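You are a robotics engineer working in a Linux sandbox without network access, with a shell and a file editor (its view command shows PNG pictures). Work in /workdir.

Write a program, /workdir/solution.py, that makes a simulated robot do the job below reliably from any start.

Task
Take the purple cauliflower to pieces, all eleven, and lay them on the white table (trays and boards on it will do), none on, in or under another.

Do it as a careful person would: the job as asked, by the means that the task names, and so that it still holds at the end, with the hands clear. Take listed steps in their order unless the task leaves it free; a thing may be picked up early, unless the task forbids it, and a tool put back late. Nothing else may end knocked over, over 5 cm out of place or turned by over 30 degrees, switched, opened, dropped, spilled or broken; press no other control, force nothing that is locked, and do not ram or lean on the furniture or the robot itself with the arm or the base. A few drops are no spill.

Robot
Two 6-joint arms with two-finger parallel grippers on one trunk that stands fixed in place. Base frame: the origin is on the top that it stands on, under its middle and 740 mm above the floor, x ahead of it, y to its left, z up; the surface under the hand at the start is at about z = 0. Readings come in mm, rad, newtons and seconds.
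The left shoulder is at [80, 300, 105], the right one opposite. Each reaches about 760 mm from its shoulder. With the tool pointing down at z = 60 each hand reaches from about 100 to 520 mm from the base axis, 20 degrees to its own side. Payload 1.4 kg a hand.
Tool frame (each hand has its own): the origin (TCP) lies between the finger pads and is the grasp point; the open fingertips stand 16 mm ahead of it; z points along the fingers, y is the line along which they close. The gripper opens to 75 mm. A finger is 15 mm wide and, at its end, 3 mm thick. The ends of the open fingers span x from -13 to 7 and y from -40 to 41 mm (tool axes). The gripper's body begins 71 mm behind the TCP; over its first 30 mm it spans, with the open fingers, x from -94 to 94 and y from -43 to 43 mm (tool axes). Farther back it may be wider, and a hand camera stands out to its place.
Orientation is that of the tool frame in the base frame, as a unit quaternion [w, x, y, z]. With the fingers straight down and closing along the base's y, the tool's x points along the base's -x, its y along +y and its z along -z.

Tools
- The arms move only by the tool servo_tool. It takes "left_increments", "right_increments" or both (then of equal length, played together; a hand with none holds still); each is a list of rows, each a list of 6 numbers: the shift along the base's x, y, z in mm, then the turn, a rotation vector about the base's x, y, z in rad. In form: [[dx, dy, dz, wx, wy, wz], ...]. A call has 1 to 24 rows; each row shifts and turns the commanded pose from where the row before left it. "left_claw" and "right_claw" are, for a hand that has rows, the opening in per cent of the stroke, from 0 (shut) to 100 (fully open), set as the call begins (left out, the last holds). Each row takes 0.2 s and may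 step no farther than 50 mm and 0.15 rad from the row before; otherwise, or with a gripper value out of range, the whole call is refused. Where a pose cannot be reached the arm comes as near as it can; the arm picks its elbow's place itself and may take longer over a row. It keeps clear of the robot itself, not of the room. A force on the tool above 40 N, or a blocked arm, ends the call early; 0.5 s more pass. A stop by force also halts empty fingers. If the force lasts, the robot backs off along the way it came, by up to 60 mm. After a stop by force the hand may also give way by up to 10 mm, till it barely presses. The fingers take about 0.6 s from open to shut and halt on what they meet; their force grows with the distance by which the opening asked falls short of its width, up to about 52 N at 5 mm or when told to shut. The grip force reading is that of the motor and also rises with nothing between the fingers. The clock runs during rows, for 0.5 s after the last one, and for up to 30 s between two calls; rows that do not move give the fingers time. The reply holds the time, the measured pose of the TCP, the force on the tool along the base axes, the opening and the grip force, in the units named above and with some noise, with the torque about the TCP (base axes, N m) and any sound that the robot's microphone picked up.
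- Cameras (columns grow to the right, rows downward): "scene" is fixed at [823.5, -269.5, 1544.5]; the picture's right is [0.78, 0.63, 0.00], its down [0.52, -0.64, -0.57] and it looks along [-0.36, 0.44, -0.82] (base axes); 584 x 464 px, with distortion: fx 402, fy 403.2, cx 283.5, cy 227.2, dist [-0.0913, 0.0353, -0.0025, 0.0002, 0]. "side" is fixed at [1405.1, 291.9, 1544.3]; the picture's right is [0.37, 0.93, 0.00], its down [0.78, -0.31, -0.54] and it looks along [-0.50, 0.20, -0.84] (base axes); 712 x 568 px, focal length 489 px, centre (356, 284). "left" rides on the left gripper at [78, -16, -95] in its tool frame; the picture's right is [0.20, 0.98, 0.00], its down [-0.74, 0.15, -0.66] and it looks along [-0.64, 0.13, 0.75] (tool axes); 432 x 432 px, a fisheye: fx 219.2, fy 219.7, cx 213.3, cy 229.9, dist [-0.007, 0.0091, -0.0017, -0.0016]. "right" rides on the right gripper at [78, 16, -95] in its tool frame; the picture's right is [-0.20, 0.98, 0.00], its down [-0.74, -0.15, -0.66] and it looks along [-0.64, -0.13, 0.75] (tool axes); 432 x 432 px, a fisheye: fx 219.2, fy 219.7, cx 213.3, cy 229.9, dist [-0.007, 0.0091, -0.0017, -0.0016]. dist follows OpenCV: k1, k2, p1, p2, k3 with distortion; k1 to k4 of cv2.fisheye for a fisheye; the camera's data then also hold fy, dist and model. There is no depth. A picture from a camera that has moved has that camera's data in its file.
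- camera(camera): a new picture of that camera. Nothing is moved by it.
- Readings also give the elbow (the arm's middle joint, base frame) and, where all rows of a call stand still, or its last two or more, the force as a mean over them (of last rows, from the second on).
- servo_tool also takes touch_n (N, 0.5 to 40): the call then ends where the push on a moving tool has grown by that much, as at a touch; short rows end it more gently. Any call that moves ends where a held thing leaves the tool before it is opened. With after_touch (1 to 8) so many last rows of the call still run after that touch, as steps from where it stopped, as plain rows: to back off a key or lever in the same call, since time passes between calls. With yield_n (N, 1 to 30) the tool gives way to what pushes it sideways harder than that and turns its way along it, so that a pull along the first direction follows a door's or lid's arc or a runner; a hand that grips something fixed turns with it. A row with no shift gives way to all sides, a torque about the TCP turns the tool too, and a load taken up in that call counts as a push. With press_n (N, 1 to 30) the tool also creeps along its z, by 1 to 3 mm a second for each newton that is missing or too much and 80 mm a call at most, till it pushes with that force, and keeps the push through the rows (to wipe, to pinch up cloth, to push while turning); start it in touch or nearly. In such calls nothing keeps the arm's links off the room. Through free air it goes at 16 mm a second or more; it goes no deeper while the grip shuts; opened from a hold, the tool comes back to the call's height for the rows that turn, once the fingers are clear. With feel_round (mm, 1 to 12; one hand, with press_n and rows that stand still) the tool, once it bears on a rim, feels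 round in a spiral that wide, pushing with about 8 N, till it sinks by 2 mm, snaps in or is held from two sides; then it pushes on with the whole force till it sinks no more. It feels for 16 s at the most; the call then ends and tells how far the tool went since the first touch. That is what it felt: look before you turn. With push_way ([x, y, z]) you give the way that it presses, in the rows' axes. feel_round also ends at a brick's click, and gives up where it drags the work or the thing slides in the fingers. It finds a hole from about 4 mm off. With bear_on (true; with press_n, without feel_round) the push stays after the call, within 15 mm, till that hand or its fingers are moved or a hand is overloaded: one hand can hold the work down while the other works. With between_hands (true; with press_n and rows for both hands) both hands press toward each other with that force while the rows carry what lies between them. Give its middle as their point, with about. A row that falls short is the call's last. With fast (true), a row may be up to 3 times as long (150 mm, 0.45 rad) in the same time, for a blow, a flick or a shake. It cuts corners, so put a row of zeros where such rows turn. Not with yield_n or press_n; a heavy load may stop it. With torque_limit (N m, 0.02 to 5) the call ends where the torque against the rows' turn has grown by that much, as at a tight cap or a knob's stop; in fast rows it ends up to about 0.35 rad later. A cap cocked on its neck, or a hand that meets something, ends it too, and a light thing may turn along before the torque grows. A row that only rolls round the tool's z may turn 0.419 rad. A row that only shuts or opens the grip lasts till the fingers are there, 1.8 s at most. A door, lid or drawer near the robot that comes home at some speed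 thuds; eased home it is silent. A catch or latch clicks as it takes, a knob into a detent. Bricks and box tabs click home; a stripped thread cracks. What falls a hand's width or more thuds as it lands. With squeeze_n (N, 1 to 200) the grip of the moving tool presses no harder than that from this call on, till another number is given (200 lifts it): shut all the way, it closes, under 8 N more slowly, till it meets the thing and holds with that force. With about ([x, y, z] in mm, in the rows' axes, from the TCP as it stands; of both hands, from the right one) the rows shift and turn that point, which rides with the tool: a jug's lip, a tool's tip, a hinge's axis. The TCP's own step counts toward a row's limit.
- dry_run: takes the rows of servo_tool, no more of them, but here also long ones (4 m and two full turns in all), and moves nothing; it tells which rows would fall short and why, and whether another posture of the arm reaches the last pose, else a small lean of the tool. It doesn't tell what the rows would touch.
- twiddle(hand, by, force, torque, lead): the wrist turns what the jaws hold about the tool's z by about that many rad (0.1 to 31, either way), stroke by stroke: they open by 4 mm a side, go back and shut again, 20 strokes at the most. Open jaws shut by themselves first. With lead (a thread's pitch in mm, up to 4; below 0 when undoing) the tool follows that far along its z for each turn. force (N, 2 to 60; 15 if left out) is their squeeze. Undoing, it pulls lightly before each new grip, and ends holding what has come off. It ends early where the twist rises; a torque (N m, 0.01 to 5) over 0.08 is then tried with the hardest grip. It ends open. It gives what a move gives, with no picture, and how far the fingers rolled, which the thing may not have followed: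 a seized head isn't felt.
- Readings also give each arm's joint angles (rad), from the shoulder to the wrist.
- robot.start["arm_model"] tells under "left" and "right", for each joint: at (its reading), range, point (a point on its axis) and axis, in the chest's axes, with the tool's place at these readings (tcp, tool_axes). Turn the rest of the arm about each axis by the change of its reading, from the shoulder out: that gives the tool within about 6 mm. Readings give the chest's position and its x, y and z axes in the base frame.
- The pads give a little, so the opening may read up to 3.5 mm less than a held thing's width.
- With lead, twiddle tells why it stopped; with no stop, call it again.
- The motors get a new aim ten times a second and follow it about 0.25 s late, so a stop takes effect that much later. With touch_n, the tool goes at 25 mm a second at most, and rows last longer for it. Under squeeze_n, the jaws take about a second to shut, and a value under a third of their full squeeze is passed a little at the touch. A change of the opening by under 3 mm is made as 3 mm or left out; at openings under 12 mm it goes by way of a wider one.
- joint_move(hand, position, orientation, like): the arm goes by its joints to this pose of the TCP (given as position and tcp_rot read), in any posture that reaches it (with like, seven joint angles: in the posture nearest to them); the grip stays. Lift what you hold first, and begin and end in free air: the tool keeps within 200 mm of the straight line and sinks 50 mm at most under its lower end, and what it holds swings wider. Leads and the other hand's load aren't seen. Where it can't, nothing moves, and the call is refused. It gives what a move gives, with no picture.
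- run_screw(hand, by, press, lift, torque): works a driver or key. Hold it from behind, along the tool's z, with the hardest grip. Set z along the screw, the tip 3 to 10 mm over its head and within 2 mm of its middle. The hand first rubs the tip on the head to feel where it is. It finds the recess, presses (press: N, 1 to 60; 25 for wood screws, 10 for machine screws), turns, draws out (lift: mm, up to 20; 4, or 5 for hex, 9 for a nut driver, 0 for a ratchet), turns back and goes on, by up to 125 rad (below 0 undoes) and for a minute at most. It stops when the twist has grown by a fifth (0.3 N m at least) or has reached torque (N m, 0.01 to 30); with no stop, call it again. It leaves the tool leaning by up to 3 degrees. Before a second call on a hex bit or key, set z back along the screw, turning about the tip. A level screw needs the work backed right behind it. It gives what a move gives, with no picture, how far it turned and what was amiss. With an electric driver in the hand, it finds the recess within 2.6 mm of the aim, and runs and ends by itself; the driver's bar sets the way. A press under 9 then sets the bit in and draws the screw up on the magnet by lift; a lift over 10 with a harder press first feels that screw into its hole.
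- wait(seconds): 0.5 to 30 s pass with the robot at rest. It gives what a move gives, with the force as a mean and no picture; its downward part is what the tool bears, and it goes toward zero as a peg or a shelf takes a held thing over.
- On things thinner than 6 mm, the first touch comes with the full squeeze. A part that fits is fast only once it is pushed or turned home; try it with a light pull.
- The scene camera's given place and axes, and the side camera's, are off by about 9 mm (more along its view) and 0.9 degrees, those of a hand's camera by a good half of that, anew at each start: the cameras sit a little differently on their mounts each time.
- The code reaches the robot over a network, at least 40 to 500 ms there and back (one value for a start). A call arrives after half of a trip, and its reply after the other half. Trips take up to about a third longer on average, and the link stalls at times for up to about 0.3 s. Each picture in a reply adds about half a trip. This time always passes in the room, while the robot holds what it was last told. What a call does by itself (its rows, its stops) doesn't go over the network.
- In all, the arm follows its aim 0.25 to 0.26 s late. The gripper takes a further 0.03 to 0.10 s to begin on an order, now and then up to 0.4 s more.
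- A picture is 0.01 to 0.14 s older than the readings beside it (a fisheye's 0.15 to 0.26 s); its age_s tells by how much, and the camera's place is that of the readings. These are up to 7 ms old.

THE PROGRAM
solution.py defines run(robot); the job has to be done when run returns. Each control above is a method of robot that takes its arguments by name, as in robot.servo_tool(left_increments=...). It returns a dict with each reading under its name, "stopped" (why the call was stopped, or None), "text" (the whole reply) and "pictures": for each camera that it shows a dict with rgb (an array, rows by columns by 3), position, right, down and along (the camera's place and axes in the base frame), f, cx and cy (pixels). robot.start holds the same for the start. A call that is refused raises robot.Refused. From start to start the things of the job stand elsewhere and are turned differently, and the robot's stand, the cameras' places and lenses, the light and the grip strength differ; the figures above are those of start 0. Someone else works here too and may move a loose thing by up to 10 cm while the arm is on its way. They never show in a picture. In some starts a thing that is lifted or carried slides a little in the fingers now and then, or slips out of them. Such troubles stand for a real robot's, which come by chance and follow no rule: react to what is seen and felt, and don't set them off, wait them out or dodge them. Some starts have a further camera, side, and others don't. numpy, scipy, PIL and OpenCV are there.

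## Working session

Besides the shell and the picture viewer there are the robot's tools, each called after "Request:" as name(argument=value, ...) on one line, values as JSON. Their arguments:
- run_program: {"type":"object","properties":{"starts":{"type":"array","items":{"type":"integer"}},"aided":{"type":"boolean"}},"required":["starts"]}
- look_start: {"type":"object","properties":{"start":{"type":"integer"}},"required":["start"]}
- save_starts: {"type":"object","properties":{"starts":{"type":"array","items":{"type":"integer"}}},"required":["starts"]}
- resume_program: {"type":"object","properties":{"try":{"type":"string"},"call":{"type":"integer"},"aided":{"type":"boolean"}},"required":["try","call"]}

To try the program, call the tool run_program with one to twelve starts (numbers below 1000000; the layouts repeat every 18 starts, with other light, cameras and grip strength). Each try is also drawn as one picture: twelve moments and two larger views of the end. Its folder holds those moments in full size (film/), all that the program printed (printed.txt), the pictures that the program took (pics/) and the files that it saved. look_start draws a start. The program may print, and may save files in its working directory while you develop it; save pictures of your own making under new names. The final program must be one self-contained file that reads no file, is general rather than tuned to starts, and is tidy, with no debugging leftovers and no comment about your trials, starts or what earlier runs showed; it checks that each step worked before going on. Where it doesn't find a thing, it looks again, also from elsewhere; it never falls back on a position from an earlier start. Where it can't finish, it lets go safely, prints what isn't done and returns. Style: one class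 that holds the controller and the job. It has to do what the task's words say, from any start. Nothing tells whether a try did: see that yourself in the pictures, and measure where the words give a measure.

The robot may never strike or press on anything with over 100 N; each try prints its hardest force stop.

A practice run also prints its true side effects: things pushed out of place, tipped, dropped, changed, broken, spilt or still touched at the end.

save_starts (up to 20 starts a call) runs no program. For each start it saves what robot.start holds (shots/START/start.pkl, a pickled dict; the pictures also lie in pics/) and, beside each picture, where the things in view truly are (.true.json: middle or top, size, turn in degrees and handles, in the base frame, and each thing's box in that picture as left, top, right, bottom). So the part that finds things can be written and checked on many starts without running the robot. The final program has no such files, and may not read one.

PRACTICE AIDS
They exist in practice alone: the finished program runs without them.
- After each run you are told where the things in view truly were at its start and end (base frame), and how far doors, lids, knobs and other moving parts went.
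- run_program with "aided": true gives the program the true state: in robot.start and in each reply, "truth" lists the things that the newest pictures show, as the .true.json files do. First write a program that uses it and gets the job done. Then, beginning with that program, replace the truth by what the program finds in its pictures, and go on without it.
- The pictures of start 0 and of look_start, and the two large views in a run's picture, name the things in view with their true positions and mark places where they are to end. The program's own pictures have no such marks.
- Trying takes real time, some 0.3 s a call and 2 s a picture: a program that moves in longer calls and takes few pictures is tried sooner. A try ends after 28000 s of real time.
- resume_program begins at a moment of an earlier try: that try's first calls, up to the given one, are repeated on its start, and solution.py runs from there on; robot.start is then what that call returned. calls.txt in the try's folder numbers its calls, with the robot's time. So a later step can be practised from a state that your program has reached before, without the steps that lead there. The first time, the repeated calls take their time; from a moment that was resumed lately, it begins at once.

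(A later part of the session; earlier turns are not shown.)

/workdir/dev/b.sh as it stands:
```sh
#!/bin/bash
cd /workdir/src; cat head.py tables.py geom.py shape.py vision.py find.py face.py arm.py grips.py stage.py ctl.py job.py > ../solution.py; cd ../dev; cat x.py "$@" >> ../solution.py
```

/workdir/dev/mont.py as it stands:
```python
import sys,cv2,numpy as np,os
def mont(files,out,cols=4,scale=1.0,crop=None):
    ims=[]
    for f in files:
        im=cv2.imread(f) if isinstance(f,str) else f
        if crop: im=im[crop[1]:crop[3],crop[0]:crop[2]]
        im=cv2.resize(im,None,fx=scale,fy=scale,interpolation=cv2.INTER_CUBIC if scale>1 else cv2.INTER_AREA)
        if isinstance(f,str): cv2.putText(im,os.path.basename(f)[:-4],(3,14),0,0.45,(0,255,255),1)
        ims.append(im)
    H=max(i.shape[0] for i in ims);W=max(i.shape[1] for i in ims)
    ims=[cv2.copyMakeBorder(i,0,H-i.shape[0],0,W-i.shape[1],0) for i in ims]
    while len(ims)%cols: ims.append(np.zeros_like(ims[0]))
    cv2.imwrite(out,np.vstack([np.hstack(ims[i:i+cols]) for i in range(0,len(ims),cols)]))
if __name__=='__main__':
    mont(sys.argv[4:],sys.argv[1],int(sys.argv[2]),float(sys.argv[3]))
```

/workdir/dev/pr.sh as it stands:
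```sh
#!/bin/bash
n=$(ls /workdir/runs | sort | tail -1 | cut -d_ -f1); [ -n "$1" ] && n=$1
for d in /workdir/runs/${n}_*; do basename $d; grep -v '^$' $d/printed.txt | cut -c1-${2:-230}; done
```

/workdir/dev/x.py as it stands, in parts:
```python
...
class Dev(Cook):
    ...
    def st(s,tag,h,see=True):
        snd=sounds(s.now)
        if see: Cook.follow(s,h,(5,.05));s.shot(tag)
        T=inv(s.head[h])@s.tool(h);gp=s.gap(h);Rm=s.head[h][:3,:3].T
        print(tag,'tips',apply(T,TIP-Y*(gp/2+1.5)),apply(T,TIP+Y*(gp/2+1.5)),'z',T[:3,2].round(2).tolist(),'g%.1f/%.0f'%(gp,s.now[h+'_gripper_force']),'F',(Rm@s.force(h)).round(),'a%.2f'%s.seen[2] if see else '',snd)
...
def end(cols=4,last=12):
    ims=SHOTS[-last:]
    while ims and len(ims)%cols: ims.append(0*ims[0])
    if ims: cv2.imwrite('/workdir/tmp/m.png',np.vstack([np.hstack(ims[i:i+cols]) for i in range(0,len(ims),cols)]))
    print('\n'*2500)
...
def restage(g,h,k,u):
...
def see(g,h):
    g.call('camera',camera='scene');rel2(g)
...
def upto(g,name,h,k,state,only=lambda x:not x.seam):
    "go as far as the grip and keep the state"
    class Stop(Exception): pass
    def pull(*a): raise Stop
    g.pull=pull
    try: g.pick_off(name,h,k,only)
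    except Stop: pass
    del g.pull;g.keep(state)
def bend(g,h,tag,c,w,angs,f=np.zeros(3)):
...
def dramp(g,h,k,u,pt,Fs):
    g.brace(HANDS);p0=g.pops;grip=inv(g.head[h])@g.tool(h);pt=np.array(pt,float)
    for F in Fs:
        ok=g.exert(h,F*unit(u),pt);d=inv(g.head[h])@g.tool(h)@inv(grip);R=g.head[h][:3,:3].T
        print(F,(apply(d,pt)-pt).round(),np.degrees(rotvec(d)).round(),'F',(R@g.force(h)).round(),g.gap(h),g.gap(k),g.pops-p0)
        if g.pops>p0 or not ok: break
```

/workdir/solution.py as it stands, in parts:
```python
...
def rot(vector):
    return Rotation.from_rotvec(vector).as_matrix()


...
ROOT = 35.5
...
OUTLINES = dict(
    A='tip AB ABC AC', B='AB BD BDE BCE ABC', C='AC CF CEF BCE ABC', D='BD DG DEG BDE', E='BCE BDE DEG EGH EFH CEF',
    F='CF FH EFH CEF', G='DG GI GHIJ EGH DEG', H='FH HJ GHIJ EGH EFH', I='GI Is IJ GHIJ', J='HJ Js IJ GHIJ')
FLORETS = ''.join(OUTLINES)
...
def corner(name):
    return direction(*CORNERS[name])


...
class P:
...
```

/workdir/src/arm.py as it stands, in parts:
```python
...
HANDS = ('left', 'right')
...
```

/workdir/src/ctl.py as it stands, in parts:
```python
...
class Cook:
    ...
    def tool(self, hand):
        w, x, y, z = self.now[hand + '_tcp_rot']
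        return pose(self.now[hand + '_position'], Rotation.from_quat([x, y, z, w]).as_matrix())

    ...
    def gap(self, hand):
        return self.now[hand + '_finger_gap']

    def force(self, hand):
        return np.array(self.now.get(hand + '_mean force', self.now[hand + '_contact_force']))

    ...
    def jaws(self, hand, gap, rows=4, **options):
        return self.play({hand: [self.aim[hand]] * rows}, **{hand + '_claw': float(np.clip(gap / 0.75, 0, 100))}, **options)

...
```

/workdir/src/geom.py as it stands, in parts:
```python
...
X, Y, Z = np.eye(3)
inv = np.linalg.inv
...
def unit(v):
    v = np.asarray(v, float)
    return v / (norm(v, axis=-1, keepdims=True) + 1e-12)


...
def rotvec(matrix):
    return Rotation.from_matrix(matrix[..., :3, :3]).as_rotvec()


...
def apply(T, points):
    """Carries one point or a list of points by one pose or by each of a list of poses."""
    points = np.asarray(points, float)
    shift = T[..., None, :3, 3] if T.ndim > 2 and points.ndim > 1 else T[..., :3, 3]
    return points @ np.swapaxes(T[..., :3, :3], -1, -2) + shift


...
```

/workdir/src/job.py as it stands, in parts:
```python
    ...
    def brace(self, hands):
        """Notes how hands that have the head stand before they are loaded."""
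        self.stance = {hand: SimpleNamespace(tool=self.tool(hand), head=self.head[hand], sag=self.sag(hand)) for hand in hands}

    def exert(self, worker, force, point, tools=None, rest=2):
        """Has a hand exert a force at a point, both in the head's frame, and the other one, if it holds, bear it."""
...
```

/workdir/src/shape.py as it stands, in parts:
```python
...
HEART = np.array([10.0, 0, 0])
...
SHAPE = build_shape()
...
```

```bash
cd /workdir; for n in 066 067 068 069 070; do bash dev/pr.sh $n 170 | grep -v '    see' | tail -18; done; for n in 083; do bash dev/pr.sh $n 170 | grep -v '    see' | tail -18; done
```

```text
066_start0
0 tips [ 34.  -30.6  59.5] [30.8  2.8 68.3] z [-0.13, 0.24, -0.96] g31.7/6 F [-2. -2. -2.] a0.68 
open tips [ 31.4 -33.8  61.7] [30.2  7.7 72.1] z [-0.12, 0.24, -0.96] g39.8/0 F [-1. -2. -1.] a0.69 heard: pop
    438,110,31/-99 428,49,30/-99 428,60,55/-99 405,65,34/-101 435,86,74/-99 409,86,56/-99 395,93,32/-99 431,114,67/-99 404,117,38/-99 438,130,55/-99 419,133,35/-99
up tips [ 37.6 -35.9  89.1] [34.7  5.5 99.4] z [-0.11, 0.23, -0.97] g39.8/0 F [-2. -2. -1.] a0.75 
    438,112,31/-102 424,51,30/-102 425,62,55/-102 403,67,34/-101 431,87,72/-105 408,89,56/-102 394,96,32/-102 431,116,67/-102 404,120,38/-102 439,132,55/-102 420,135,35/-
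D press tips [ 27.2 -45.7  70.3] [22.6  4.7 81.4] z [-0.16, 0.2, -0.97] g48.8/0 F [2. 0. 7.] a0.70 
shut tips [ 26.  -39.6  69. ] [22.  -5.3 76.6] z [-0.15, 0.2, -0.97] g32.4/8 F [1. 0. 4.] a0.66 
up tips [ 26.1 -40.   69.7] [22.  -5.6 77. ] z [-0.15, 0.19, -0.97] g32.4/8 F [-2. -3. -1.] a0.65 
    440,111,32/-104 425,51,30/-104 426,62,55/-104 404,68,34/-103 431,87,72/-105 409,90,56/-104 396,98,32/-104 433,115,67/-104 407,121,38/-104 442,131,55/-104 423,136,35/-
up tips [ 25.4 -42.8  79.4] [22.  -8.4 86.4] z [-0.15, 0.18, -0.97] g32.2/8 F [-2. -2. -1.] a0.68 
    440,111,32/-104 425,51,30/-104 426,62,55/-104 404,68,34/-103 428,88,81/-105 409,90,56/-104 396,98,32/-104 433,115,67/-104 407,121,38/-104 442,131,55/-104 423,136,35/-
    438,110,31/-99 427,49,30/-99 428,60,55/-99 405,65,34/-100 435,86,74/-98 409,86,56/-99 394,93,32/-99 431,114,67/-99 404,117,38/-99 438,130,55/-99 419,133,35/-99
out tips [ 36.2 -34.2 110.7] [ 36.8  -1.5 119. ] z [-0.11, 0.25, -0.96] g30.8/9 F [-1. -1. -1.] a0.65 
lay gap 30.8
KEEP c0_noD call 79
B press tips [ 57.3 -49.4  41.9] [55.8  4.2 68.5] z [-0.02, 0.44, -0.9] g56.8/0 F [ 0. -1.  4.] a0.70 
    438,122,32/-85 443,60,30/-85 440,71,55/-85 417,70,33/-85 387,297,27/-97 416,91,56/-85 400,94,32/-85 430,123,67/-85 403,120,38/-85 432,141,55/-85 414,139,35/-85
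shut tips [ 58.4 -40.6  44.4] [57.1 -1.5 63.9] z [-0.03, 0.45, -0.89] g40.7/4 F [ 0. -0.  5.] a0.67 
wig12 tips [ 58.8 -33.4  32.9] [58.   4.7 51.2] z [-0.04, 0.43, -0.9] g39.3/6 F [-1. -0.  9.] a0.69 
wig16 tips [ 58.4 -29.8  27. ] [59.1  7.5 45.5] z [-0.02, 0.44, -0.9] g38.6/5 F [-0. -1. 16.] a0.69 
wig18 tips [ 58.5 -28.3  24.1] [58.2  8.8 47.2] z [-0.02, 0.53, -0.85] g40.7/5 F [-1. -3. 21.] a0.70 heard: pop, pop
    417,137,33/-84 424,75,28/-84 421,85,54/-84 396,86,32/-89 387,297,27/-97 395,105,55/-84 380,110,32/-88 409,137,68/-84 383,135,39/-87 411,155,57/-84 393,154,36/-84
KEEP c0_B call 101
open tips [ 58.9 -29.4  25.5] [59.1 13.5 54.6] z [-0.02, 0.56, -0.83] g48.8/0 F [-0. -1.  4.] a0.63 
    418,137,32/-83 425,76,29/-83 423,87,55/-83 396,87,33/-90 387,297,27/-97 398,106,57/-83 380,111,34/-88 411,138,68/-83 384,136,40/-86 413,156,56/-83 394,154,36/-83
out tips [ 71.  -36.4  56.4] [71.9 -1.5 78.6] z [-0.04, 0.54, -0.84] g38.4/10 F [-2. -1. -2.] a0.28 
lay gap 38.0
    244,335,35/-87 246,277,58/-87 254,297,75/-87 221,294,65/-94 387,297,27/-97 232,321,76/-87 208,319,60/-91 251,351,67/-87 215,344,54/-89 249,362,48/-87 224,357,39/-87
KEEP c0_noDB call 112
068_start0
    tilt 3 z33 C[-1, -1, 0]/-5 F[-1, 1, 0]/-4 H[0, 0, 0]/-3
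open tips [ 57.8 -29.7  26.2] [58.4 14.8 56. ] z [-0.02, 0.56, -0.83] g50.6/0 F [-0. -1.  4.] a0.70 
    tilt 2 z32 C[-2, -2, -1]/-7 F[-2, 0, 0]/-6 H[-1, -1, 0]/-4
out tips [ 55.2 -26.7  35. ] [58.8 19.6 62.1] z [0.02, 0.5, -0.86] g50.8/1 F [-2. -1. -3.] a0.46 
    tilt 9 z36 C[-2, -3, -1]/-8 F[-2, -1, 0]/-6 H[-1, 0, 1]/-3
G press tips [ 16.  -25.5  69.7] [-23.6 -19.8  62.3] z [0.19, 0.05, -0.98] g37.7/7 F [-0.  0.  0.] a0.25 
shut tips [ 15.7 -25.3  69.2] [-23.1 -19.8  61.9] z [0.19, 0.05, -0.98] g36.8/8 F [-0.  0.  1.] a0.23 
    tilt 60 z46 C[0, 0, 0]/-3 F[-2, 0, 1]/-2
up tips [ 11.6 -30.5  72. ] [-27.3 -25.1  65.4] z [0.17, 0.03, -0.99] g36.8/8 F [-1. -2. -2.] a0.26 
    tilt 61 z47 C[1, 0, 0]/-3 F[-2, 0, 0]/-2 H[-2, 0, 1]/-1
up tips [ 11.5 -30.1  85.6] [-27.3 -24.7  79. ] z [0.17, 0.02, -0.99] g36.8/9 F [-2. -2. -3.] a0.30 
    tilt 61 z61 C[0, 1, 0]/-4 F[-2, -1, 0]/-3 H[-1, 0, 1]/-2
069_start0
B press tips [ 58.2 -48.5  42.1] [57.3  5.  68.7] z [-0.02, 0.45, -0.89] g56.8/0 F [ 1. -1.  6.] a0.69 
wig tips [ 59.9 -32.7  33.2] [59.1  5.4 53.1] z [-0.02, 0.46, -0.89] g40.0/7 F [-1. -1. 10.] a0.62 
    tilt 1 z32 C[0, 0, 0]/-2
KEEP c0_B1 call 96
open tips [ 59.6 -36.2  30.5] [58.9 10.6 54.7] z [-0.03, 0.46, -0.89] g49.7/0 F [-0. -0. 10.] a0.67 
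    tilt 0 z31 C[0, -2, -1]/-3
tilt tips [ 59.7 -32.2  26. ] [59.3 11.5 54.7] z [-0.01, 0.55, -0.84] g49.2/0 F [-1.  0. 14.] a0.66 heard: snap
    tilt 0 z31 C[0, 0, -1]/-2
tilt tips [ 59.5 -31.4  26.3] [59.2 10.1 58. ] z [-0.01, 0.61, -0.79] g49.2/0 F [-1. -1. 16.] a0.68 
    tilt 1 z32 C[0, 0, -1]/-2
tilt tips [ 59.  -30.8  26.5] [59.4  7.7 61.4] z [-0.01, 0.67, -0.74] g49.0/0 F [-1. -2. 17.] a0.68 
    tilt 2 z32 
tilt tips [ 58.8 -29.8  27.3] [57.9  6.  65. ] z [-0.03, 0.72, -0.69] g49.0/0 F [-2. -2. 17.] a0.70 heard: pop
    tilt 3 z33 
070_start0
{'left': [array([[   0.2,   -0.7,   -0.6,   85.5],
       [   1. ,    0.2,    0.1,  -14.5],
       [   0. ,   -0.7,    0.8, -100.2],
       [   0. ,    0. ,    0. ,    1. ]])], 'right': [array([[ -0.2,  -0.7,  -0.6,  79.7],
       [  1. ,  -0.2,  -0.1,  19. ],
       [ -0. ,  -0.7,   0.8, -99.7],
       [  0. ,   0. ,   0. ,   1. ]])]}
start tips [ 59.1 -32.6  33.4] [58.5  5.5 53.2] z [-0.02, 0.46, -0.89] g40.0/7 F [-1. -1. 10.] a0.66 taken
lifted tips [ 58.8 -30.4  34.6] [58.7  3.  53.6] z [-0.07, 0.49, -0.87] g35.4/17 F [-2. -1. -4.] a0.70 
    tilt 4 z68 
[276.1 100.  189.1] [0 0] 4.8500286756534265
staged tips [ 58.6 -30.8  33.7] [58.9  2.8 52.5] z [-0.09, 0.49, -0.87] g35.4/18 F [ 1.  0. -1.] a0.69 
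    tilt 35 z196 C[1, 0, 0]/2
far tips [ 12.   62.2 -19.2] [20.1 50.1 57.5] z [-0.0, -0.99, -0.16] g75.0/0 F [-2.  0.  1.] a0.00 
near tips [ 15.2  29.6 -11.1] [24.2 21.  65.9] z [-0.0, -0.99, -0.11] g75.0/0 F [-0.  0.  1.] a0.00 
KEEP c0_near call 111
083_start0
I cost 18.5 fault 8.0 seam 0 gap 44 [471. -86. 159.] z [0.36, 0.11, -0.93] y [-0.9, 0.28, -0.32]
TROUBLE no free way
```

```bash
cd /workdir; cat > dev/f13.py <<'E'
def run(robot):
    g=Dev(robot,'c0_loneA');h,k='left','right';VERB[0]=0
    g.brace(HANDS);u=SHAPE.axis['A'];c=HEART+35*u
    g.exert(h,16*u,HEART);g.exert(h,28*u,HEART)
    y=unit(Y-u*(Y@u));x=np.cross(y,u)
    for m,t in((y,'my+'),(-y,'my-'),(x,'mz+'),(-x,'mz-')):
        if bend(g,h,t,c,m,[.1,.18,.26],28*u): break
    see(g,h)
    end()
E
bash dev/b.sh f13.py
```

```text
(no output)
```

Request:
resume_program(try="100_start0", call=252, aided=true)

```text
start 0: the program ran to its end; ended at 409 s after 19 calls; force stops 0; side effects: cf core is still touched; floret p1 is still touched; picture: runs/101_start0/film.png
truly, at the start (base frame, mm): white table top [468.0, -45.0, 0.0], turned 0.0 degrees; purple cauliflower middle [436.0, 103.0, 31.0], turned 4.0 degrees; purple floret middle [498.0, 108.0, 30.0], turned 4.0 degrees; purple floret middle [487.0, 105.0, 55.0], turned 4.0 degrees; purple floret middle [488.0, 82.0, 33.0], turned 4.0 degrees; purple floret middle [461.0, 104.0, 71.0], turned 4.0 degrees; purple floret middle [467.0, 81.0, 56.0], turned 4.0 degrees; purple floret middle [464.0, 65.0, 32.0], turned 4.0 degrees; purple floret middle [435.0, 95.0, 67.0], turned 4.0 degrees; purple floret middle [438.0, 69.0, 38.0], turned 4.0 degrees; purple floret middle [417.0, 98.0, 55.0], turned 4.0 degrees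; purple floret middle [419.0, 80.0, 35.0], turned 4.0 degrees; yellow parts board middle [458.0, 87.0, 6.0], turned -176.0 degrees
truly, at the end (base frame, mm): white table top [468.0, -45.0, 0.0], turned 0.0 degrees; purple cauliflower middle [413.0, 9.0, 144.0], turned -154.0 degrees; purple floret middle [361.0, -18.0, 163.0], turned -154.0 degrees; purple floret middle [302.0, 254.0, 14.0], turned 66.0 degrees; purple floret middle [261.0, 135.0, 26.0], turned 134.0 degrees; purple floret middle [387.0, 297.0, 27.0], turned -97.0 degrees; purple floret middle [495.0, 131.0, 28.0], turned -117.0 degrees; purple floret middle [372.0, 29.0, 138.0], turned -154.0 degrees; purple floret middle [511.0, 262.0, 26.0], turned -98.0 degrees; purple floret middle [397.0, 39.0, 136.0], turned -154.0 degrees; purple floret middle [431.0, 31.0, 156.0], turned -154.0 degrees; yellow parts board middle [458.0, 87.0, 6.0], turned -176.0 degrees
```

```bash
cd /workdir; bash dev/pr.sh
```

```text
101_start0
   my+ 0.1 [1. 2. 2.] [ 0.  2. -0.] F [-23.   7.  -3.] M [-0.29, -0.24, -0.03] 25.3 36.6 0
   my+ 0.18 [1. 2. 4.] [ 1.  5. -0.] F [-25.   7.  -3.] M [-0.43, -0.28, 0.0] 24.8 36.6 0
   my+ 0.26 [2. 3. 7.] [1. 8. 0.] F [-25.   7.  -2.] M [-0.47, -0.41, -0.06] 24.8 36.6 0
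   my- 0.1 [ 1.  0. -4.] [-0. -4.  1.] F [-21.   5.  -5.] M [0.15, 0.34, 0.04] 25.1 36.6 0
   my- 0.18 [ 2. -0. -5.] [-1. -7.  1.] F [-21.   4.  -7.] M [0.13, 0.38, 0.06] 24.8 36.3 0
   my- 0.26 [ 4.  0. -8.] [ -1. -11.   0.] F [-20.   4.  -8.] M [0.06, 0.49, -0.01] 24.8 36.3 0
   mz+ 0.1 [0. 0. 2.] [ 1.  1. -2.] F [-25.  12.  -5.] M [-0.4, -0.34, 0.56] 25.1 36.3 0
   mz+ 0.18 [-0. -0.  4.] [ 1.  3. -6.] F [-26.  12.  -4.] M [-0.38, -0.32, 0.5] 25.1 36.3 0
   mz+ 0.26 [-1. -1.  5.] [ 2.  4. -9.] F [-26.  13.  -4.] M [-0.48, -0.39, 0.56] 25.1 36.3 0
   mz- 0.1 [ 1.  1. -0.] [-0. -1.  5.] F [-21.   2.  -5.] M [-0.1, 0.14, -0.25] 25.1 36.3 0
   mz- 0.18 [ 2.  2. -0.] [-1. -1.  9.] F [-20.   0.  -6.] M [0.03, 0.22, -0.28] 25.1 36.3 0
   mz- 0.26 [ 2.  3. -1.] [-2. -2. 14.] F [-20.  -1.  -6.] M [0.07, 0.27, -0.22] 25.1 36.3 0
     K[1, 0, 1]
```

```bash
cd /workdir; cat > dev/f13.py <<'E'
def run(robot):
    g=Dev(robot,'c0_loneA');h,k='left','right';VERB[0]=0
    g.brace(HANDS);p0=g.pops;grip=inv(g.head[h])@g.tool(h);pt=np.array([40,-9,12.])
    for u in([.7,.5,-.5],[.7,.5,.5],[.6,-.55,.55],[.7,-.5,-.5]):
        for F in(15,24,29,0):
            ok=g.exert(h,F*unit(u),pt);d=inv(g.head[h])@g.tool(h)@inv(grip);R=g.head[h][:3,:3].T
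            print(F,(apply(d,pt)-pt).round(),np.degrees(rotvec(d)).round(),'F',(R@g.force(h)).round(),g.gap(h),g.gap(k),g.pops-p0)
            if g.pops>p0 or not ok: break
        if g.pops>p0 or g.gap(k)<20: break
    see(g,h)
    end()
E
bash dev/b.sh f13.py
```

```text
(no output)
```

Request:
resume_program(try="100_start0", call=252, aided=true)

```text
start 0: the program ran to its end; ended at 411 s after 16 calls; force stops 0; side effects: cf core is still touched; floret p1 is still touched; picture: runs/102_start0/film.png
truly, at the start (base frame, mm): white table top [468.0, -45.0, 0.0], turned 0.0 degrees; purple cauliflower middle [436.0, 103.0, 31.0], turned 4.0 degrees; purple floret middle [498.0, 108.0, 30.0], turned 4.0 degrees; purple floret middle [487.0, 105.0, 55.0], turned 4.0 degrees; purple floret middle [488.0, 82.0, 33.0], turned 4.0 degrees; purple floret middle [461.0, 104.0, 71.0], turned 4.0 degrees; purple floret middle [467.0, 81.0, 56.0], turned 4.0 degrees; purple floret middle [464.0, 65.0, 32.0], turned 4.0 degrees; purple floret middle [435.0, 95.0, 67.0], turned 4.0 degrees; purple floret middle [438.0, 69.0, 38.0], turned 4.0 degrees; purple floret middle [417.0, 98.0, 55.0], turned 4.0 degrees; purple floret middle [419.0, 80.0, 35.0], turned 4.0 degrees; yellow parts board middle [458.0, 87.0, 6.0], turned -176.0 degrees
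truly, at the end (base frame, mm): white table top [468.0, -45.0, 0.0], turned 0.0 degrees; purple cauliflower middle [415.0, 5.0, 141.0], turned -156.0 degrees; purple floret middle [361.0, -20.0, 156.0], turned -156.0 degrees; purple floret middle [302.0, 254.0, 14.0], turned 66.0 degrees; purple floret middle [261.0, 135.0, 26.0], turned 134.0 degrees; purple floret middle [387.0, 297.0, 27.0], turned -97.0 degrees; purple floret middle [495.0, 131.0, 28.0], turned -117.0 degrees; purple floret middle [375.0, 27.0, 132.0], turned -156.0 degrees; purple floret middle [511.0, 262.0, 26.0], turned -98.0 degrees; purple floret middle [400.0, 36.0, 132.0], turned -156.0 degrees; purple floret middle [432.0, 27.0, 155.0], turned -156.0 degrees; purple floret middle [422.0, 32.0, 129.0], turned -156.0 degrees; yellow parts board middle [458.0, 87.0, 6.0], turned -176.0 degrees
```

```bash
cd /workdir; bash dev/pr.sh
```

```text
102_start0
15 [10. 11. -6.] [ 1. -4. -1.] F [-9. -6.  7.] 24.8 36.6 0
24 [15. 18. -9.] [ 2. -5. -2.] F [-16.  -8.  10.] 25.3 36.6 0
29 [ 20.  28. -11.] [ 4. -7. -3.] F [-19.  -9.  12.] 25.8 36.8 0
0 [ 8. 20. -4.] [ 3. -4. -2.] F [1. 4. 3.] 25.3 36.8 0
15 [13. 23.  2.] [ 3. -2. -1.] F [-9. -3. -6.] 25.3 36.8 0
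24 [15. 26.  6.] [ 4. -2. -0.] F [-14.  -6. -10.] 25.5 36.8 0
29 [15. 26.  7.] [ 3. -1. -0.] F [-14.  -7. -10.] 25.3 36.8 0
0 [ 6. 19. -5.] [ 2. -3. -0.] F [6. 0. 6.] 25.3 36.6 0
15 [ 9. 13.  1.] [ 1. -1.  1.] F [-3. 10. -1.] 25.3 36.6 0
24 [13.  1.  7.] [-3. -0.  3.] F [-6. 12. -6.] 25.3 36.6 0
29 [15. -4. 10.] [-3. -0.  4.] F [-9. 15. -8.] 25.5 36.6 0
0 [ 7.  5. -1.] [-2. -0.  2.] F [ 5. -1.  6.] 25.3 36.6 0
15 [14. -1. -6.] [-3. -2.  3.] F [-2.  7. 13.] 25.3 36.6 0
24 [17. -5. -9.] [-3. -3.  3.] F [-8. 11. 18.] 25.3 36.6 0
STOP stopped in row 4 (left hand): the arm was blocked; the commanded pose is now the measured 
29 [14.  1. -2.] [-3. -3.  3.] F [-12.  14.  20.] 25.3 36.6 0
     J[-1, -1, -1]
```

```bash
cd /workdir; ls runs/100_start0/pics runs/094_start0/pics | grep png | tr '\n' ' '; python3 - <<'E'
import cv2,glob,numpy as np
fs=sorted(glob.glob('runs/100_start0/pics/*left.png'))[:3]+sorted(glob.glob('runs/094_start0/pics/*t.png'))[-6:]
ims=[]
for f in fs:
    im=cv2.imread(f);b,g,r=[im[...,i].astype(int) for i in range(3)];m=((b-g>15)&(r-g>5));ys,xs=np.nonzero(m);c=(int(np.median(xs)),int(np.median(ys)))
    im=cv2.copyMakeBorder(im,100,100,100,100,0)[c[1]:c[1]+200,c[0]:c[0]+200];ims.append(cv2.resize(im,None,fx=2,fy=2,interpolation=cv2.INTER_CUBIC))
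cv2.imwrite('tmp/m.png',np.vstack([np.hstack(ims[i:i+3]) for i in(0,3,6)]))
E
```

```text
219_scene.png 226_left.png 229_left.png 232_left.png 239_left.png 243_right.png 251_scene.png 257_left.png 261_left.png 264_left.png 269_left.png 277_right.png 283_scene.png 288_left.png 291_left.png 294_left.png 302_left.png 311_scene.png 285_scene.png 291_left.png 294_left.png 298_left.png 305_left.png 317_scene.png 
```

View /workdir/tmp/m.png

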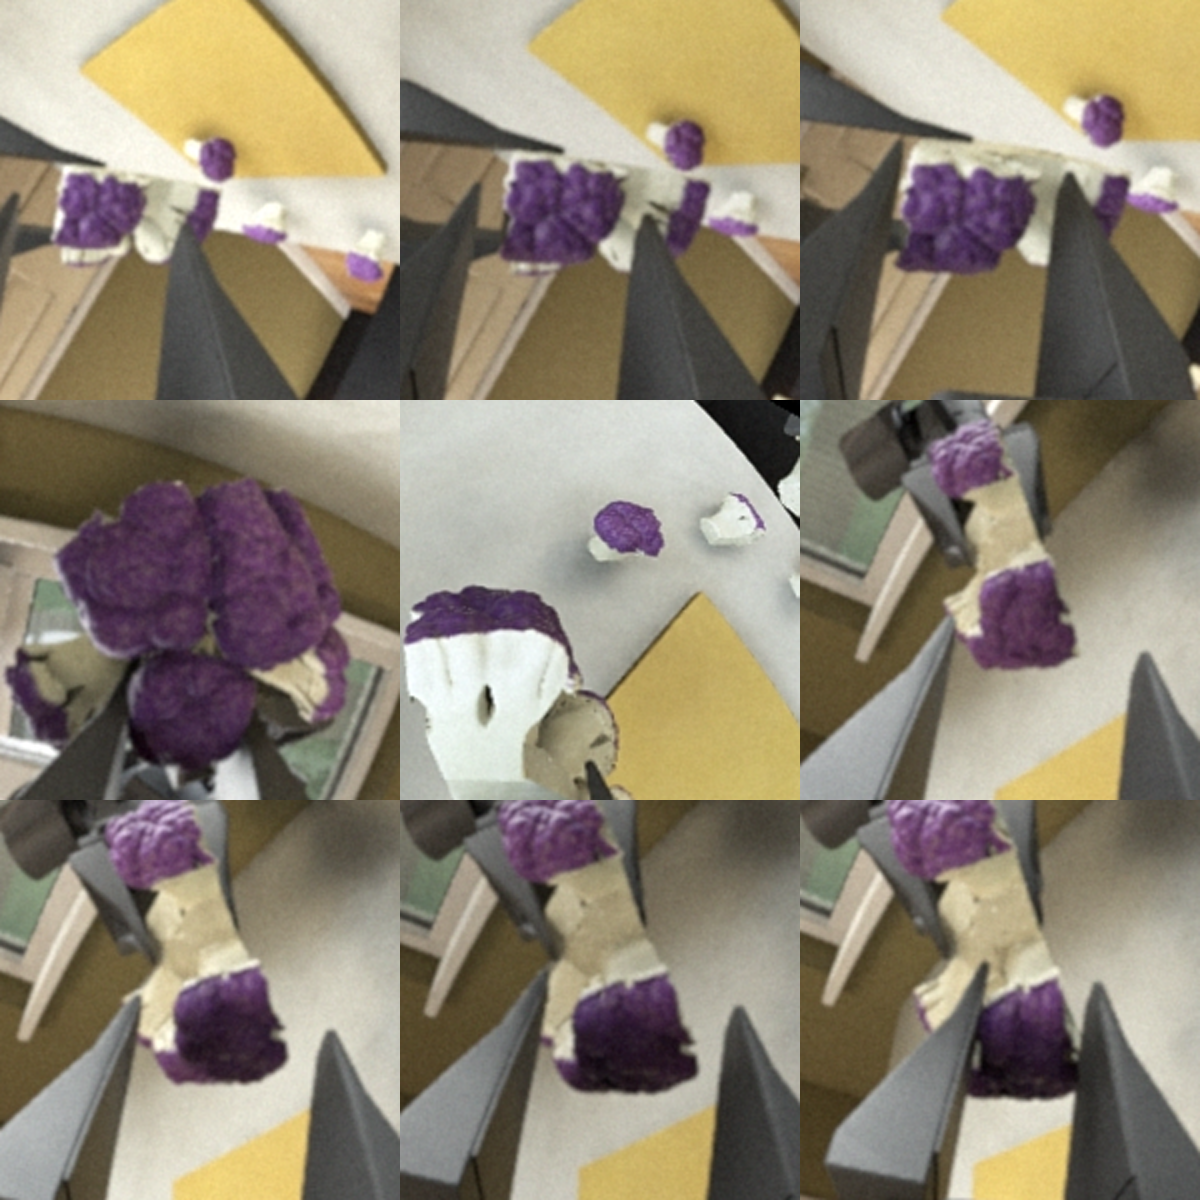

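```bash
cd /workdir; cat > dev/f13.py <<'E'
def run(robot):
    g=Dev(robot,'c0_loneA');h,k='left','right';VERB[0]=0
    u=SHAPE.axis['A'];restage(g,h,k,u)
    g.jaws(h,0,4,squeeze_n=45);g.jaws(k,0,4,squeeze_n=200)
    dramp(g,h,k,u,HEART,(15,28,33,36,39,42,45,48))
    see(g,h)
    end()
E
bash dev/b.sh f13.py
```

```text
(no output)
```

Request:
resume_program(try="100_start0", call=252, aided=true)

```text
start 0: the program ran to its end; ended at 402 s after 10 calls; force stops 0; side effects: floret p1 broken; cf core is still touched; floret p1 is still touched; picture: runs/103_start0/film.png
truly, at the start (base frame, mm): white table top [468.0, -45.0, 0.0], turned 0.0 degrees; purple cauliflower middle [436.0, 103.0, 31.0], turned 4.0 degrees; purple floret middle [498.0, 108.0, 30.0], turned 4.0 degrees; purple floret middle [487.0, 105.0, 55.0], turned 4.0 degrees; purple floret middle [488.0, 82.0, 33.0], turned 4.0 degrees; purple floret middle [461.0, 104.0, 71.0], turned 4.0 degrees; purple floret middle [467.0, 81.0, 56.0], turned 4.0 degrees; purple floret middle [464.0, 65.0, 32.0], turned 4.0 degrees; purple floret middle [435.0, 95.0, 67.0], turned 4.0 degrees; purple floret middle [438.0, 69.0, 38.0], turned 4.0 degrees; purple floret middle [417.0, 98.0, 55.0], turned 4.0 degrees; purple floret middle [419.0, 80.0, 35.0], turned 4.0 degrees; yellow parts board middle [458.0, 87.0, 6.0], turned -176.0 degrees
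truly, at the end (base frame, mm): white table top [468.0, -45.0, 0.0], turned 0.0 degrees; purple cauliflower middle [370.0, -8.0, 139.0], turned -153.0 degrees; purple floret middle [318.0, -34.0, 159.0], turned -153.0 degrees; purple floret middle [302.0, 254.0, 14.0], turned 66.0 degrees; purple floret middle [261.0, 135.0, 26.0], turned 134.0 degrees; purple floret middle [387.0, 297.0, 27.0], turned -97.0 degrees; purple floret middle [495.0, 131.0, 28.0], turned -117.0 degrees; purple floret middle [329.0, 15.0, 138.0], turned -153.0 degrees; purple floret middle [511.0, 262.0, 26.0], turned -98.0 degrees; purple floret middle [354.0, 23.0, 136.0], turned -153.0 degrees; purple floret middle [388.0, 13.0, 152.0], turned -153.0 degrees; purple floret middle [375.0, 20.0, 129.0], turned -153.0 degrees; yellow parts board middle [458.0, 87.0, 6.0], turned -176.0 degrees
```

```bash
cd /workdir; bash dev/pr.sh
```

```text
103_start0
lag 0.482697995525142
-> 0.47331913247804014 [ 41.1  -2.3 -31.7] [-3.9 -4.   3.1]
lag [np.float64(0.4692053930261568), np.float64(0.2699988356695472)]
15 [ 6. -2.  2.] [-1. -1.  1.] F [-13.  -0.  -2.] 22.5 36.6 0
28 [11. -4.  3.] [-0. -2.  2.] F [-23.   3.  -4.] 21.9 36.6 0
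33 [12. -4.  4.] [-0. -3.  2.] F [-28.   5.  -5.] 21.9 36.6 0
36 [14. -4.  4.] [-0. -3.  2.] F [-30.   6.  -5.] 21.9 36.6 0
39 [15. -4.  5.] [-0. -4.  2.] F [-33.   6.  -6.] 21.9 36.3 0
STOP stopped in row 4 (right hand): the arm was blocked; the commanded pose is now the measured
42 [7. 0. 2.] [ 1. -3.  2.] F [-35.   8.  -6.] 21.6 36.3 0
     
```

```bash
cd /workdir; cat dev/load.py; python3 - <<'E'
import sys;sys.path.insert(0,'dev')
exec(open('solution.py').read())
for st,n in(('c0_holdG','G'),('c0_hold','B'),('c0_preE','E'),('c0_preF','F'),('c0_preA','A'),('c0_loneA','A')):
    d=pickle.load(open('dev/%s.pkl'%st,'rb'));R=d['head']['left'][:3,:3];u=R@SHAPE.axis[n]
    print(st,n,u.round(2).tolist(),'cos with initial %.2f'%(u@rot(.07*Z)@SHAPE.axis[n]),'Mz',R[:,2].round(2).tolist())
for n in FLORETS:
    ring=np.array([corner(c) for c in OUTLINES[n].split()]);a=SHAPE.axis[n];P=ring*(ROOT/(ring@a))[:,None]
    print(n,'root area %.0f'%(0.5*abs(sum(np.cross(P[i-1],P[i])@a for i in range(len(P))))),'vol %.0f'%(ConvexHull(SHAPE.bodies[n].points).volume/1000))
E
```

```text
import pickle,time,sys,json,glob,os
for _f in('head','tables','geom','shape','vision','find','face','arm','grips','stage'): exec(open('/workdir/src/%s.py'%_f).read())
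sys.path.insert(0,'/workdir/dev')
from mont import mont
np.set_printoptions(suppress=True,precision=1,linewidth=200)
def overlay(view,T,parts,size=130,zoom=2,text=''):
    mask=render(view,T,parts)[0];im=view.soft.clip(0,255).astype(np.uint8)[...,::-1].copy()
    c=project(view,apply(T,np.mean([SHAPE.bodies[n].middle for n in parts],0))).astype(int).clip(0,431)
    im=cv2.resize(cv2.copyMakeBorder(im,size,size,size,size,0)[c[1]:c[1]+2*size,c[0]:c[0]+2*size],None,fx=zoom,fy=zoom,interpolation=cv2.INTER_CUBIC)
    m=cv2.resize(cv2.copyMakeBorder(mask,size,size,size,size,0)[c[1]:c[1]+2*size,c[0]:c[0]+2*size],None,fx=zoom,fy=zoom)
    cv2.drawContours(im,cv2.findContours((m>0.5).astype(np.uint8),cv2.RETR_LIST,cv2.CHAIN_APPROX_NONE)[0],-1,(0,255,0),1)
    cv2.putText(im,text,(3,14),0,0.5,(0,0,255),1);return im
def start_of(n):
    s=pickle.load(open('/workdir/shots/%d/start.pkl'%n,'rb'));s['truth']=json.load(open('/workdir/shots/%d/pics/000_scene.true.json'%n))['things'];return s
def tool_of(s,h):
    q=s[h+'_tcp_rot'];return pose(s[h+'_position'],Rotation.from_quat([*q[1:],q[0]]).as_matrix())
def Mtruth(r):
    c=[t for t in r['truth'] if t['name']=='purple cauliflower'][0];return pose(c['centre'],rot(np.radians(c['yaw'])*Z))@pose([0,19.5,-19.5])
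from PIL import Image
def pic(f):
    d=json.load(open(f[:-4]+'.json'));d['rgb']=np.array(Image.open(f).convert('RGB'));return d
def over2(view,T,B,parts,zoom=1.0,text=''):
    mask=render(view,T,parts)[0];im=cv2.resize(view.soft.clip(0,255).astype(np.uint8)[...,::-1].copy(),None,fx=zoom,fy=zoom);m=cv2.resize(mask,None,fx=zoom,fy=zoom)
    cv2.drawContours(im,cv2.findContours((m>0.5).astype(np.uint8),cv2.RETR_LIST,cv2.CHAIN_APPROX_NONE)[0],-1,(0,255,0),1)
    if B is not None:
        p,o,f,g=board_matches(view,B,5)
        for q,k in zip(project(view,apply(B,p)),g): cv2.circle(im,tuple(((q+.5)*zoom-.5).round().astype(int).tolist()),1,(255,0,0) if k else (0,0,255),-1)
    cv2.putText(im,text,(3,14),0,0.5,(0,0,255),1);return im
def overf(view,T,parts,size=120,zoom=2,text=''):
    im=view.soft.clip(0,255).astype(np.uint8)[...,::-1].copy();p=project(view,apply(T,face_edges(parts)[0]));c=p.mean(0).astype(int).clip(0,431)
    im=cv2.resize(cv2.copyMakeBorder(im,size,size,size,size,0)[c[1]:c[1]+2*size,c[0]:c[0]+2*size],None,fx=zoom,fy=zoom,interpolation=cv2.INTER_CUBIC)
    for q in (p-c+size+.5)*zoom-.5: cv2.circle(im,tuple(q.round().astype(int).tolist()),1,(0,0,255),-1)
    cv2.putText(im,text,(3,14),0,0.5,(255,0,0),1);return im
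c0_holdG G [-0.94, 0.3, 0.14] cos with initial 0.17 Mz [-0.99, -0.11, 0.02]
c0_hold B [-0.94, 0.03, 0.35] cos with initial -0.41 Mz [-0.39, 0.14, 0.91]
c0_preE E [-0.08, 0.99, 0.08] cos with initial -0.62 Mz [0.48, 0.69, 0.54]
c0_preF F [-0.07, 0.99, 0.1] cos with initial -0.92 Mz [0.95, 0.29, 0.13]
c0_preA A [-0.97, -0.09, 0.22] cos with initial -0.85 Mz [-0.09, 0.48, 0.87]
c0_loneA A [-0.89, -0.08, 0.46] cos with initial -0.72 Mz [0.13, 0.47, 0.87]
A root area 334 vol 33
B root area 397 vol 46
C root area 400 vol 46
D root area 332 vol 44
E root area 342 vol 45
F root area 320 vol 43
G root area 399 vol 48
H root area 463 vol 52
I root area 427 vol 28
J root area 430 vol 28
```

```bash
cd /workdir; cat > dev/f13.py <<'E'
def run(robot):
    g=Dev(robot,'c0_preF');h,k='left','right';VERB[0]=0
    u=SHAPE.axis['F']
    g.jaws(h,0,4,squeeze_n=45);g.jaws(k,0,4,squeeze_n=200)
    dramp(g,h,k,u,HEART,(15,30,36,40,43,46,49,52,55,65,75))
    see(g,h)
    end()
E
bash dev/b.sh f13.py
```

```text
(no output)
```

Request:
resume_program(try="095_start0", call=249, aided=true)

```text
start 0: the program ran to its end; ended at 397 s after 11 calls; force stops 1, the hardest at 41 N; side effects: floret p6 broken; cf core is still touched; floret p6 is still touched; picture: runs/104_start0/film.png
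truly, at the start (base frame, mm): white table top [468.0, -45.0, 0.0], turned 0.0 degrees; purple cauliflower middle [436.0, 103.0, 31.0], turned 4.0 degrees; purple floret middle [498.0, 108.0, 30.0], turned 4.0 degrees; purple floret middle [487.0, 105.0, 55.0], turned 4.0 degrees; purple floret middle [488.0, 82.0, 33.0], turned 4.0 degrees; purple floret middle [461.0, 104.0, 71.0], turned 4.0 degrees; purple floret middle [467.0, 81.0, 56.0], turned 4.0 degrees; purple floret middle [464.0, 65.0, 32.0], turned 4.0 degrees; purple floret middle [435.0, 95.0, 67.0], turned 4.0 degrees; purple floret middle [438.0, 69.0, 38.0], turned 4.0 degrees; purple floret middle [417.0, 98.0, 55.0], turned 4.0 degrees; purple floret middle [419.0, 80.0, 35.0], turned 4.0 degrees; yellow parts board middle [458.0, 87.0, 6.0], turned -176.0 degrees
truly, at the end (base frame, mm): white table top [468.0, -45.0, 0.0], turned 0.0 degrees; purple cauliflower middle [294.0, -5.0, 126.0], turned 138.0 degrees; purple floret middle [280.0, 7.0, 185.0], turned 138.0 degrees; purple floret middle [302.0, 254.0, 14.0], turned 66.0 degrees; purple floret middle [261.0, 135.0, 26.0], turned 134.0 degrees; purple floret middle [387.0, 297.0, 27.0], turned -97.0 degrees; purple floret middle [495.0, 131.0, 28.0], turned -117.0 degrees; purple floret middle [283.0, 38.0, 141.0], turned 138.0 degrees; purple floret middle [511.0, 262.0, 26.0], turned -98.0 degrees; purple floret middle [295.0, 29.0, 118.0], turned 138.0 degrees; purple floret middle [320.0, 0.0, 110.0], turned 138.0 degrees; purple floret middle [297.0, 13.0, 103.0], turned 138.0 degrees; yellow parts board middle [458.0, 87.0, 6.0], turned -176.0 degrees
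```

```bash
cd /workdir; bash dev/pr.sh
```

```text
104_start0
15 [ 0. -3.  2.] [1. 0. 0.] F [-1. 10. -4.] 28.5 36.6 0
30 [ 0. -5.  4.] [0. 1. 0.] F [-2. 22. -6.] 28.5 36.6 0
36 [ 0. -7.  5.] [0. 1. 0.] F [-3. 25. -7.] 28.5 36.6 0
40 [ 0. -7.  5.] [ 0.  0. -0.] F [-4. 29. -8.] 28.5 36.3 0
43 [ 1. -8.  5.] [ 0.  0. -0.] F [-4. 31. -8.] 28.5 36.3 0
46 [ 0. -8.  6.] [ 0.  0. -0.] F [-4. 33. -9.] 28.5 36.3 0
49 [ 1. -9.  7.] [ 0.  0. -0.] F [-4. 35. -9.] 28.3 36.3 0
STOP stopped in row 3 (left hand): the force on the tool passed its limit at 41 N (the readings
52 [ 0. -4.  4.] [-1. -1. -1.] F [-0.  5. -1.] 28.3 36.1 0
     
```

```bash
cd /workdir; cat > dev/f13.py <<'E'
def run(robot):
    g=Dev(robot,'c0_offE');h,k='left','right';VERB[0]=0
    n='J'
    upto(g,n,h,k,'c0_pre'+n)
    g.jaws(h,0,4,squeeze_n=40);g.jaws(k,0,4,squeeze_n=200);g.st('hard',h)
    dramp(g,h,k,SHAPE.axis[n],HEART,(8,14,18,22,26,30,34,38,42,46,50))
    see(g,h)
    end()
E
bash dev/b.sh f13.py
```

```text
(no output)
```

Request:
resume_program(try="094_start0", call=233, aided=true)

```text
start 0: the program ran to its end; ended at 400 s after 28 calls; force stops 0; side effects: cf core is still touched; picture: runs/105_start0/film.png
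truly, at the start (base frame, mm): white table top [468.0, -45.0, 0.0], turned 0.0 degrees; purple cauliflower middle [436.0, 103.0, 31.0], turned 4.0 degrees; purple floret middle [498.0, 108.0, 30.0], turned 4.0 degrees; purple floret middle [487.0, 105.0, 55.0], turned 4.0 degrees; purple floret middle [488.0, 82.0, 33.0], turned 4.0 degrees; purple floret middle [461.0, 104.0, 71.0], turned 4.0 degrees; purple floret middle [467.0, 81.0, 56.0], turned 4.0 degrees; purple floret middle [464.0, 65.0, 32.0], turned 4.0 degrees; purple floret middle [435.0, 95.0, 67.0], turned 4.0 degrees; purple floret middle [438.0, 69.0, 38.0], turned 4.0 degrees; purple floret middle [417.0, 98.0, 55.0], turned 4.0 degrees; purple floret middle [419.0, 80.0, 35.0], turned 4.0 degrees; yellow parts board middle [458.0, 87.0, 6.0], turned -176.0 degrees
truly, at the end (base frame, mm): white table top [468.0, -45.0, 0.0], turned 0.0 degrees; purple cauliflower middle [423.0, -20.0, 337.0], turned -43.0 degrees; purple floret middle [468.0, -62.0, 342.0], turned -43.0 degrees; purple floret middle [302.0, 254.0, 14.0], turned 66.0 degrees; purple floret middle [261.0, 135.0, 26.0], turned 134.0 degrees; purple floret middle [387.0, 297.0, 27.0], turned -97.0 degrees; purple floret middle [495.0, 131.0, 28.0], turned -117.0 degrees; purple floret middle [467.0, -7.0, 344.0], turned -43.0 degrees; purple floret middle [511.0, 262.0, 26.0], turned -98.0 degrees; purple floret middle [446.0, 7.0, 336.0], turned -43.0 degrees; purple floret middle [414.0, -2.0, 314.0], turned -43.0 degrees; purple floret middle [424.0, 10.0, 336.0], turned -43.0 degrees; yellow parts board middle [458.0, 87.0, 6.0], turned -176.0 degrees
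```

```bash
cd /workdir; bash dev/pr.sh
```

```text
105_start0
J cost 21.9 fault 15.5 seam 0 gap 62 [353.   8. 312.] z [0.62, 0.76, 0.19] y [-0.14, -0.13, 0.98]
took tips [-23.2 -36.1   1.3] [-30.3 -38.3  31.9] z [0.61, 0.77, 0.2] g28.5/23 F [-1. -0. -1.] a0.49 
KEEP c0_preJ call 253
hard tips [-23.  -36.1   1.5] [-30.1 -38.   29.7] z [0.61, 0.77, 0.2] g26.2/30 F [-1. -1. -2.] a0.42 
8 [-3. -4.  1.] [-0. -1. -1.] F [ 4.  3. -6.] 25.1 36.6 0
14 [-4. -5.  3.] [-0. -1. -2.] F [ 6.  5. -6.] 24.6 36.6 0
18 [-6. -6.  3.] [-1. -1. -2.] F [ 8.  8. -7.] 24.6 36.6 0
STOP stopped in row 4 (left hand): the held thing left the tool; the commanded pose is now the 
22 [-83.  -9.  95.] [ -9.  -9. -17.] F [ 1. -0. -1.] 0.0 36.3 0
     
```

```bash
cd /workdir; cat > dev/f13.py <<'E'
def run(robot):
    g=Dev(robot,'c0_preF');h,k='left','right';VERB[0]=0
    g.jaws(k,0,4,squeeze_n=200)
    g.brace(HANDS);p0=g.pops;grip=inv(g.head[h])@g.tool(h);pt=np.array([22,-70,14.])
    for F in(6,10,13,16,19,22,25,28,31,34):
        ok=g.exert(h,F*unit([0,-.25,-1]),pt);d=inv(g.head[h])@g.tool(h)@inv(grip);R=g.head[h][:3,:3].T
        f=R@g.force(h);M=[R@g.now[a+'_moment']+np.cross(apply(inv(g.head[a]),g.tool(a)[:3,3])-[18,-33,9],R@g.force(a))/1000 for a in(h,k)]
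        print(F,(apply(d,pt)-pt).round(),np.degrees(rotvec(d)).round(),'F',f.round(),'M',M[0].round(2).tolist(),M[1].round(2).tolist(),g.gap(h),g.gap(k),g.now[k+'_gripper_force'],g.pops-p0)
        if g.pops>p0 or not ok: break
    see(g,h)
    end()
E
bash dev/b.sh f13.py
```

```text
(no output)
```

Request:
resume_program(try="095_start0", call=249, aided=true)

```text
start 0: the program ran to its end; ended at 399 s after 12 calls; force stops 0; side effects: cf core is still touched; floret p6 is still touched; picture: runs/106_start0/film.png
truly, at the start (base frame, mm): white table top [468.0, -45.0, 0.0], turned 0.0 degrees; purple cauliflower middle [436.0, 103.0, 31.0], turned 4.0 degrees; purple floret middle [498.0, 108.0, 30.0], turned 4.0 degrees; purple floret middle [487.0, 105.0, 55.0], turned 4.0 degrees; purple floret middle [488.0, 82.0, 33.0], turned 4.0 degrees; purple floret middle [461.0, 104.0, 71.0], turned 4.0 degrees; purple floret middle [467.0, 81.0, 56.0], turned 4.0 degrees; purple floret middle [464.0, 65.0, 32.0], turned 4.0 degrees; purple floret middle [435.0, 95.0, 67.0], turned 4.0 degrees; purple floret middle [438.0, 69.0, 38.0], turned 4.0 degrees; purple floret middle [417.0, 98.0, 55.0], turned 4.0 degrees; purple floret middle [419.0, 80.0, 35.0], turned 4.0 degrees; yellow parts board middle [458.0, 87.0, 6.0], turned -176.0 degrees
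truly, at the end (base frame, mm): white table top [468.0, -45.0, 0.0], turned 0.0 degrees; purple cauliflower middle [304.0, -5.0, 129.0], turned 146.0 degrees; purple floret middle [286.0, 6.0, 187.0], turned 146.0 degrees; purple floret middle [302.0, 254.0, 14.0], turned 66.0 degrees; purple floret middle [261.0, 135.0, 26.0], turned 134.0 degrees; purple floret middle [387.0, 297.0, 27.0], turned -97.0 degrees; purple floret middle [495.0, 131.0, 28.0], turned -117.0 degrees; purple floret middle [289.0, 37.0, 143.0], turned 146.0 degrees; purple floret middle [511.0, 262.0, 26.0], turned -98.0 degrees; purple floret middle [302.0, 29.0, 121.0], turned 146.0 degrees; purple floret middle [330.0, 2.0, 114.0], turned 146.0 degrees; purple floret middle [307.0, 14.0, 106.0], turned 146.0 degrees; yellow parts board middle [458.0, 87.0, 6.0], turned -176.0 degrees
```

```bash
cd /workdir; bash dev/pr.sh
```

```text
106_start0
6 [ 1. -1. -4.] [ 0. -1.  0.] F [ 1. -0.  6.] M [-0.29, -0.06, 0.09] [0.29, 0.02, -0.17] 32.4 36.6 41.3 0
10 [ 2. -2. -5.] [ 0. -1.  0.] F [1. 2. 8.] M [-0.32, -0.11, 0.11] [0.38, 0.06, -0.11] 32.7 36.6 42.5 0
13 [ 2. -2. -7.] [ 0. -1.  0.] F [ 1.  3. 12.] M [-0.48, -0.17, 0.11] [0.58, 0.07, -0.24] 32.7 36.6 41.6 0
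16 [ 2. -3. -9.] [ 0. -2.  0.] F [ 1.  3. 14.] M [-0.5, -0.2, 0.08] [0.52, 0.1, -0.19] 32.7 36.6 41.3 0
19 [  2.  -4. -10.] [ 1. -2.  1.] F [ 1.  4. 16.] M [-0.62, -0.19, 0.13] [0.66, 0.07, -0.31] 32.9 36.6 41.9 0
22 [  3.  -4. -12.] [ 1. -3.  1.] F [ 1.  3. 19.] M [-0.76, -0.27, 0.13] [0.76, 0.13, -0.28] 32.9 36.6 42.2 0
25 [  3.  -4. -13.] [ 1. -3.  1.] F [ 2.  4. 22.] M [-0.62, -0.34, 0.1] [0.68, 0.17, -0.15] 32.9 36.6 42.5 0
28 [  3.  -6. -18.] [ 2. -4.  1.] F [ 2.  4. 24.] M [-0.7, -0.38, 0.11] [0.73, 0.15, -0.21] 32.9 36.8 42.3 0
31 [  3.  -7. -20.] [ 2. -4.  1.] F [ 2.  6. 26.] M [-0.87, -0.41, 0.16] [0.8, 0.22, -0.25] 32.9 36.8 43.6 0
STOP stopped in row 4 (right hand): the arm was blocked; the commanded pose is now the measured
34 [ 2. -2. -8.] [ 2. -3.  1.] F [ 2.  7. 29.] M [-1.08, -0.38, 0.16] [-0.73, 0.08, 0.01] 32.0 37.0 44.4 0
     
```

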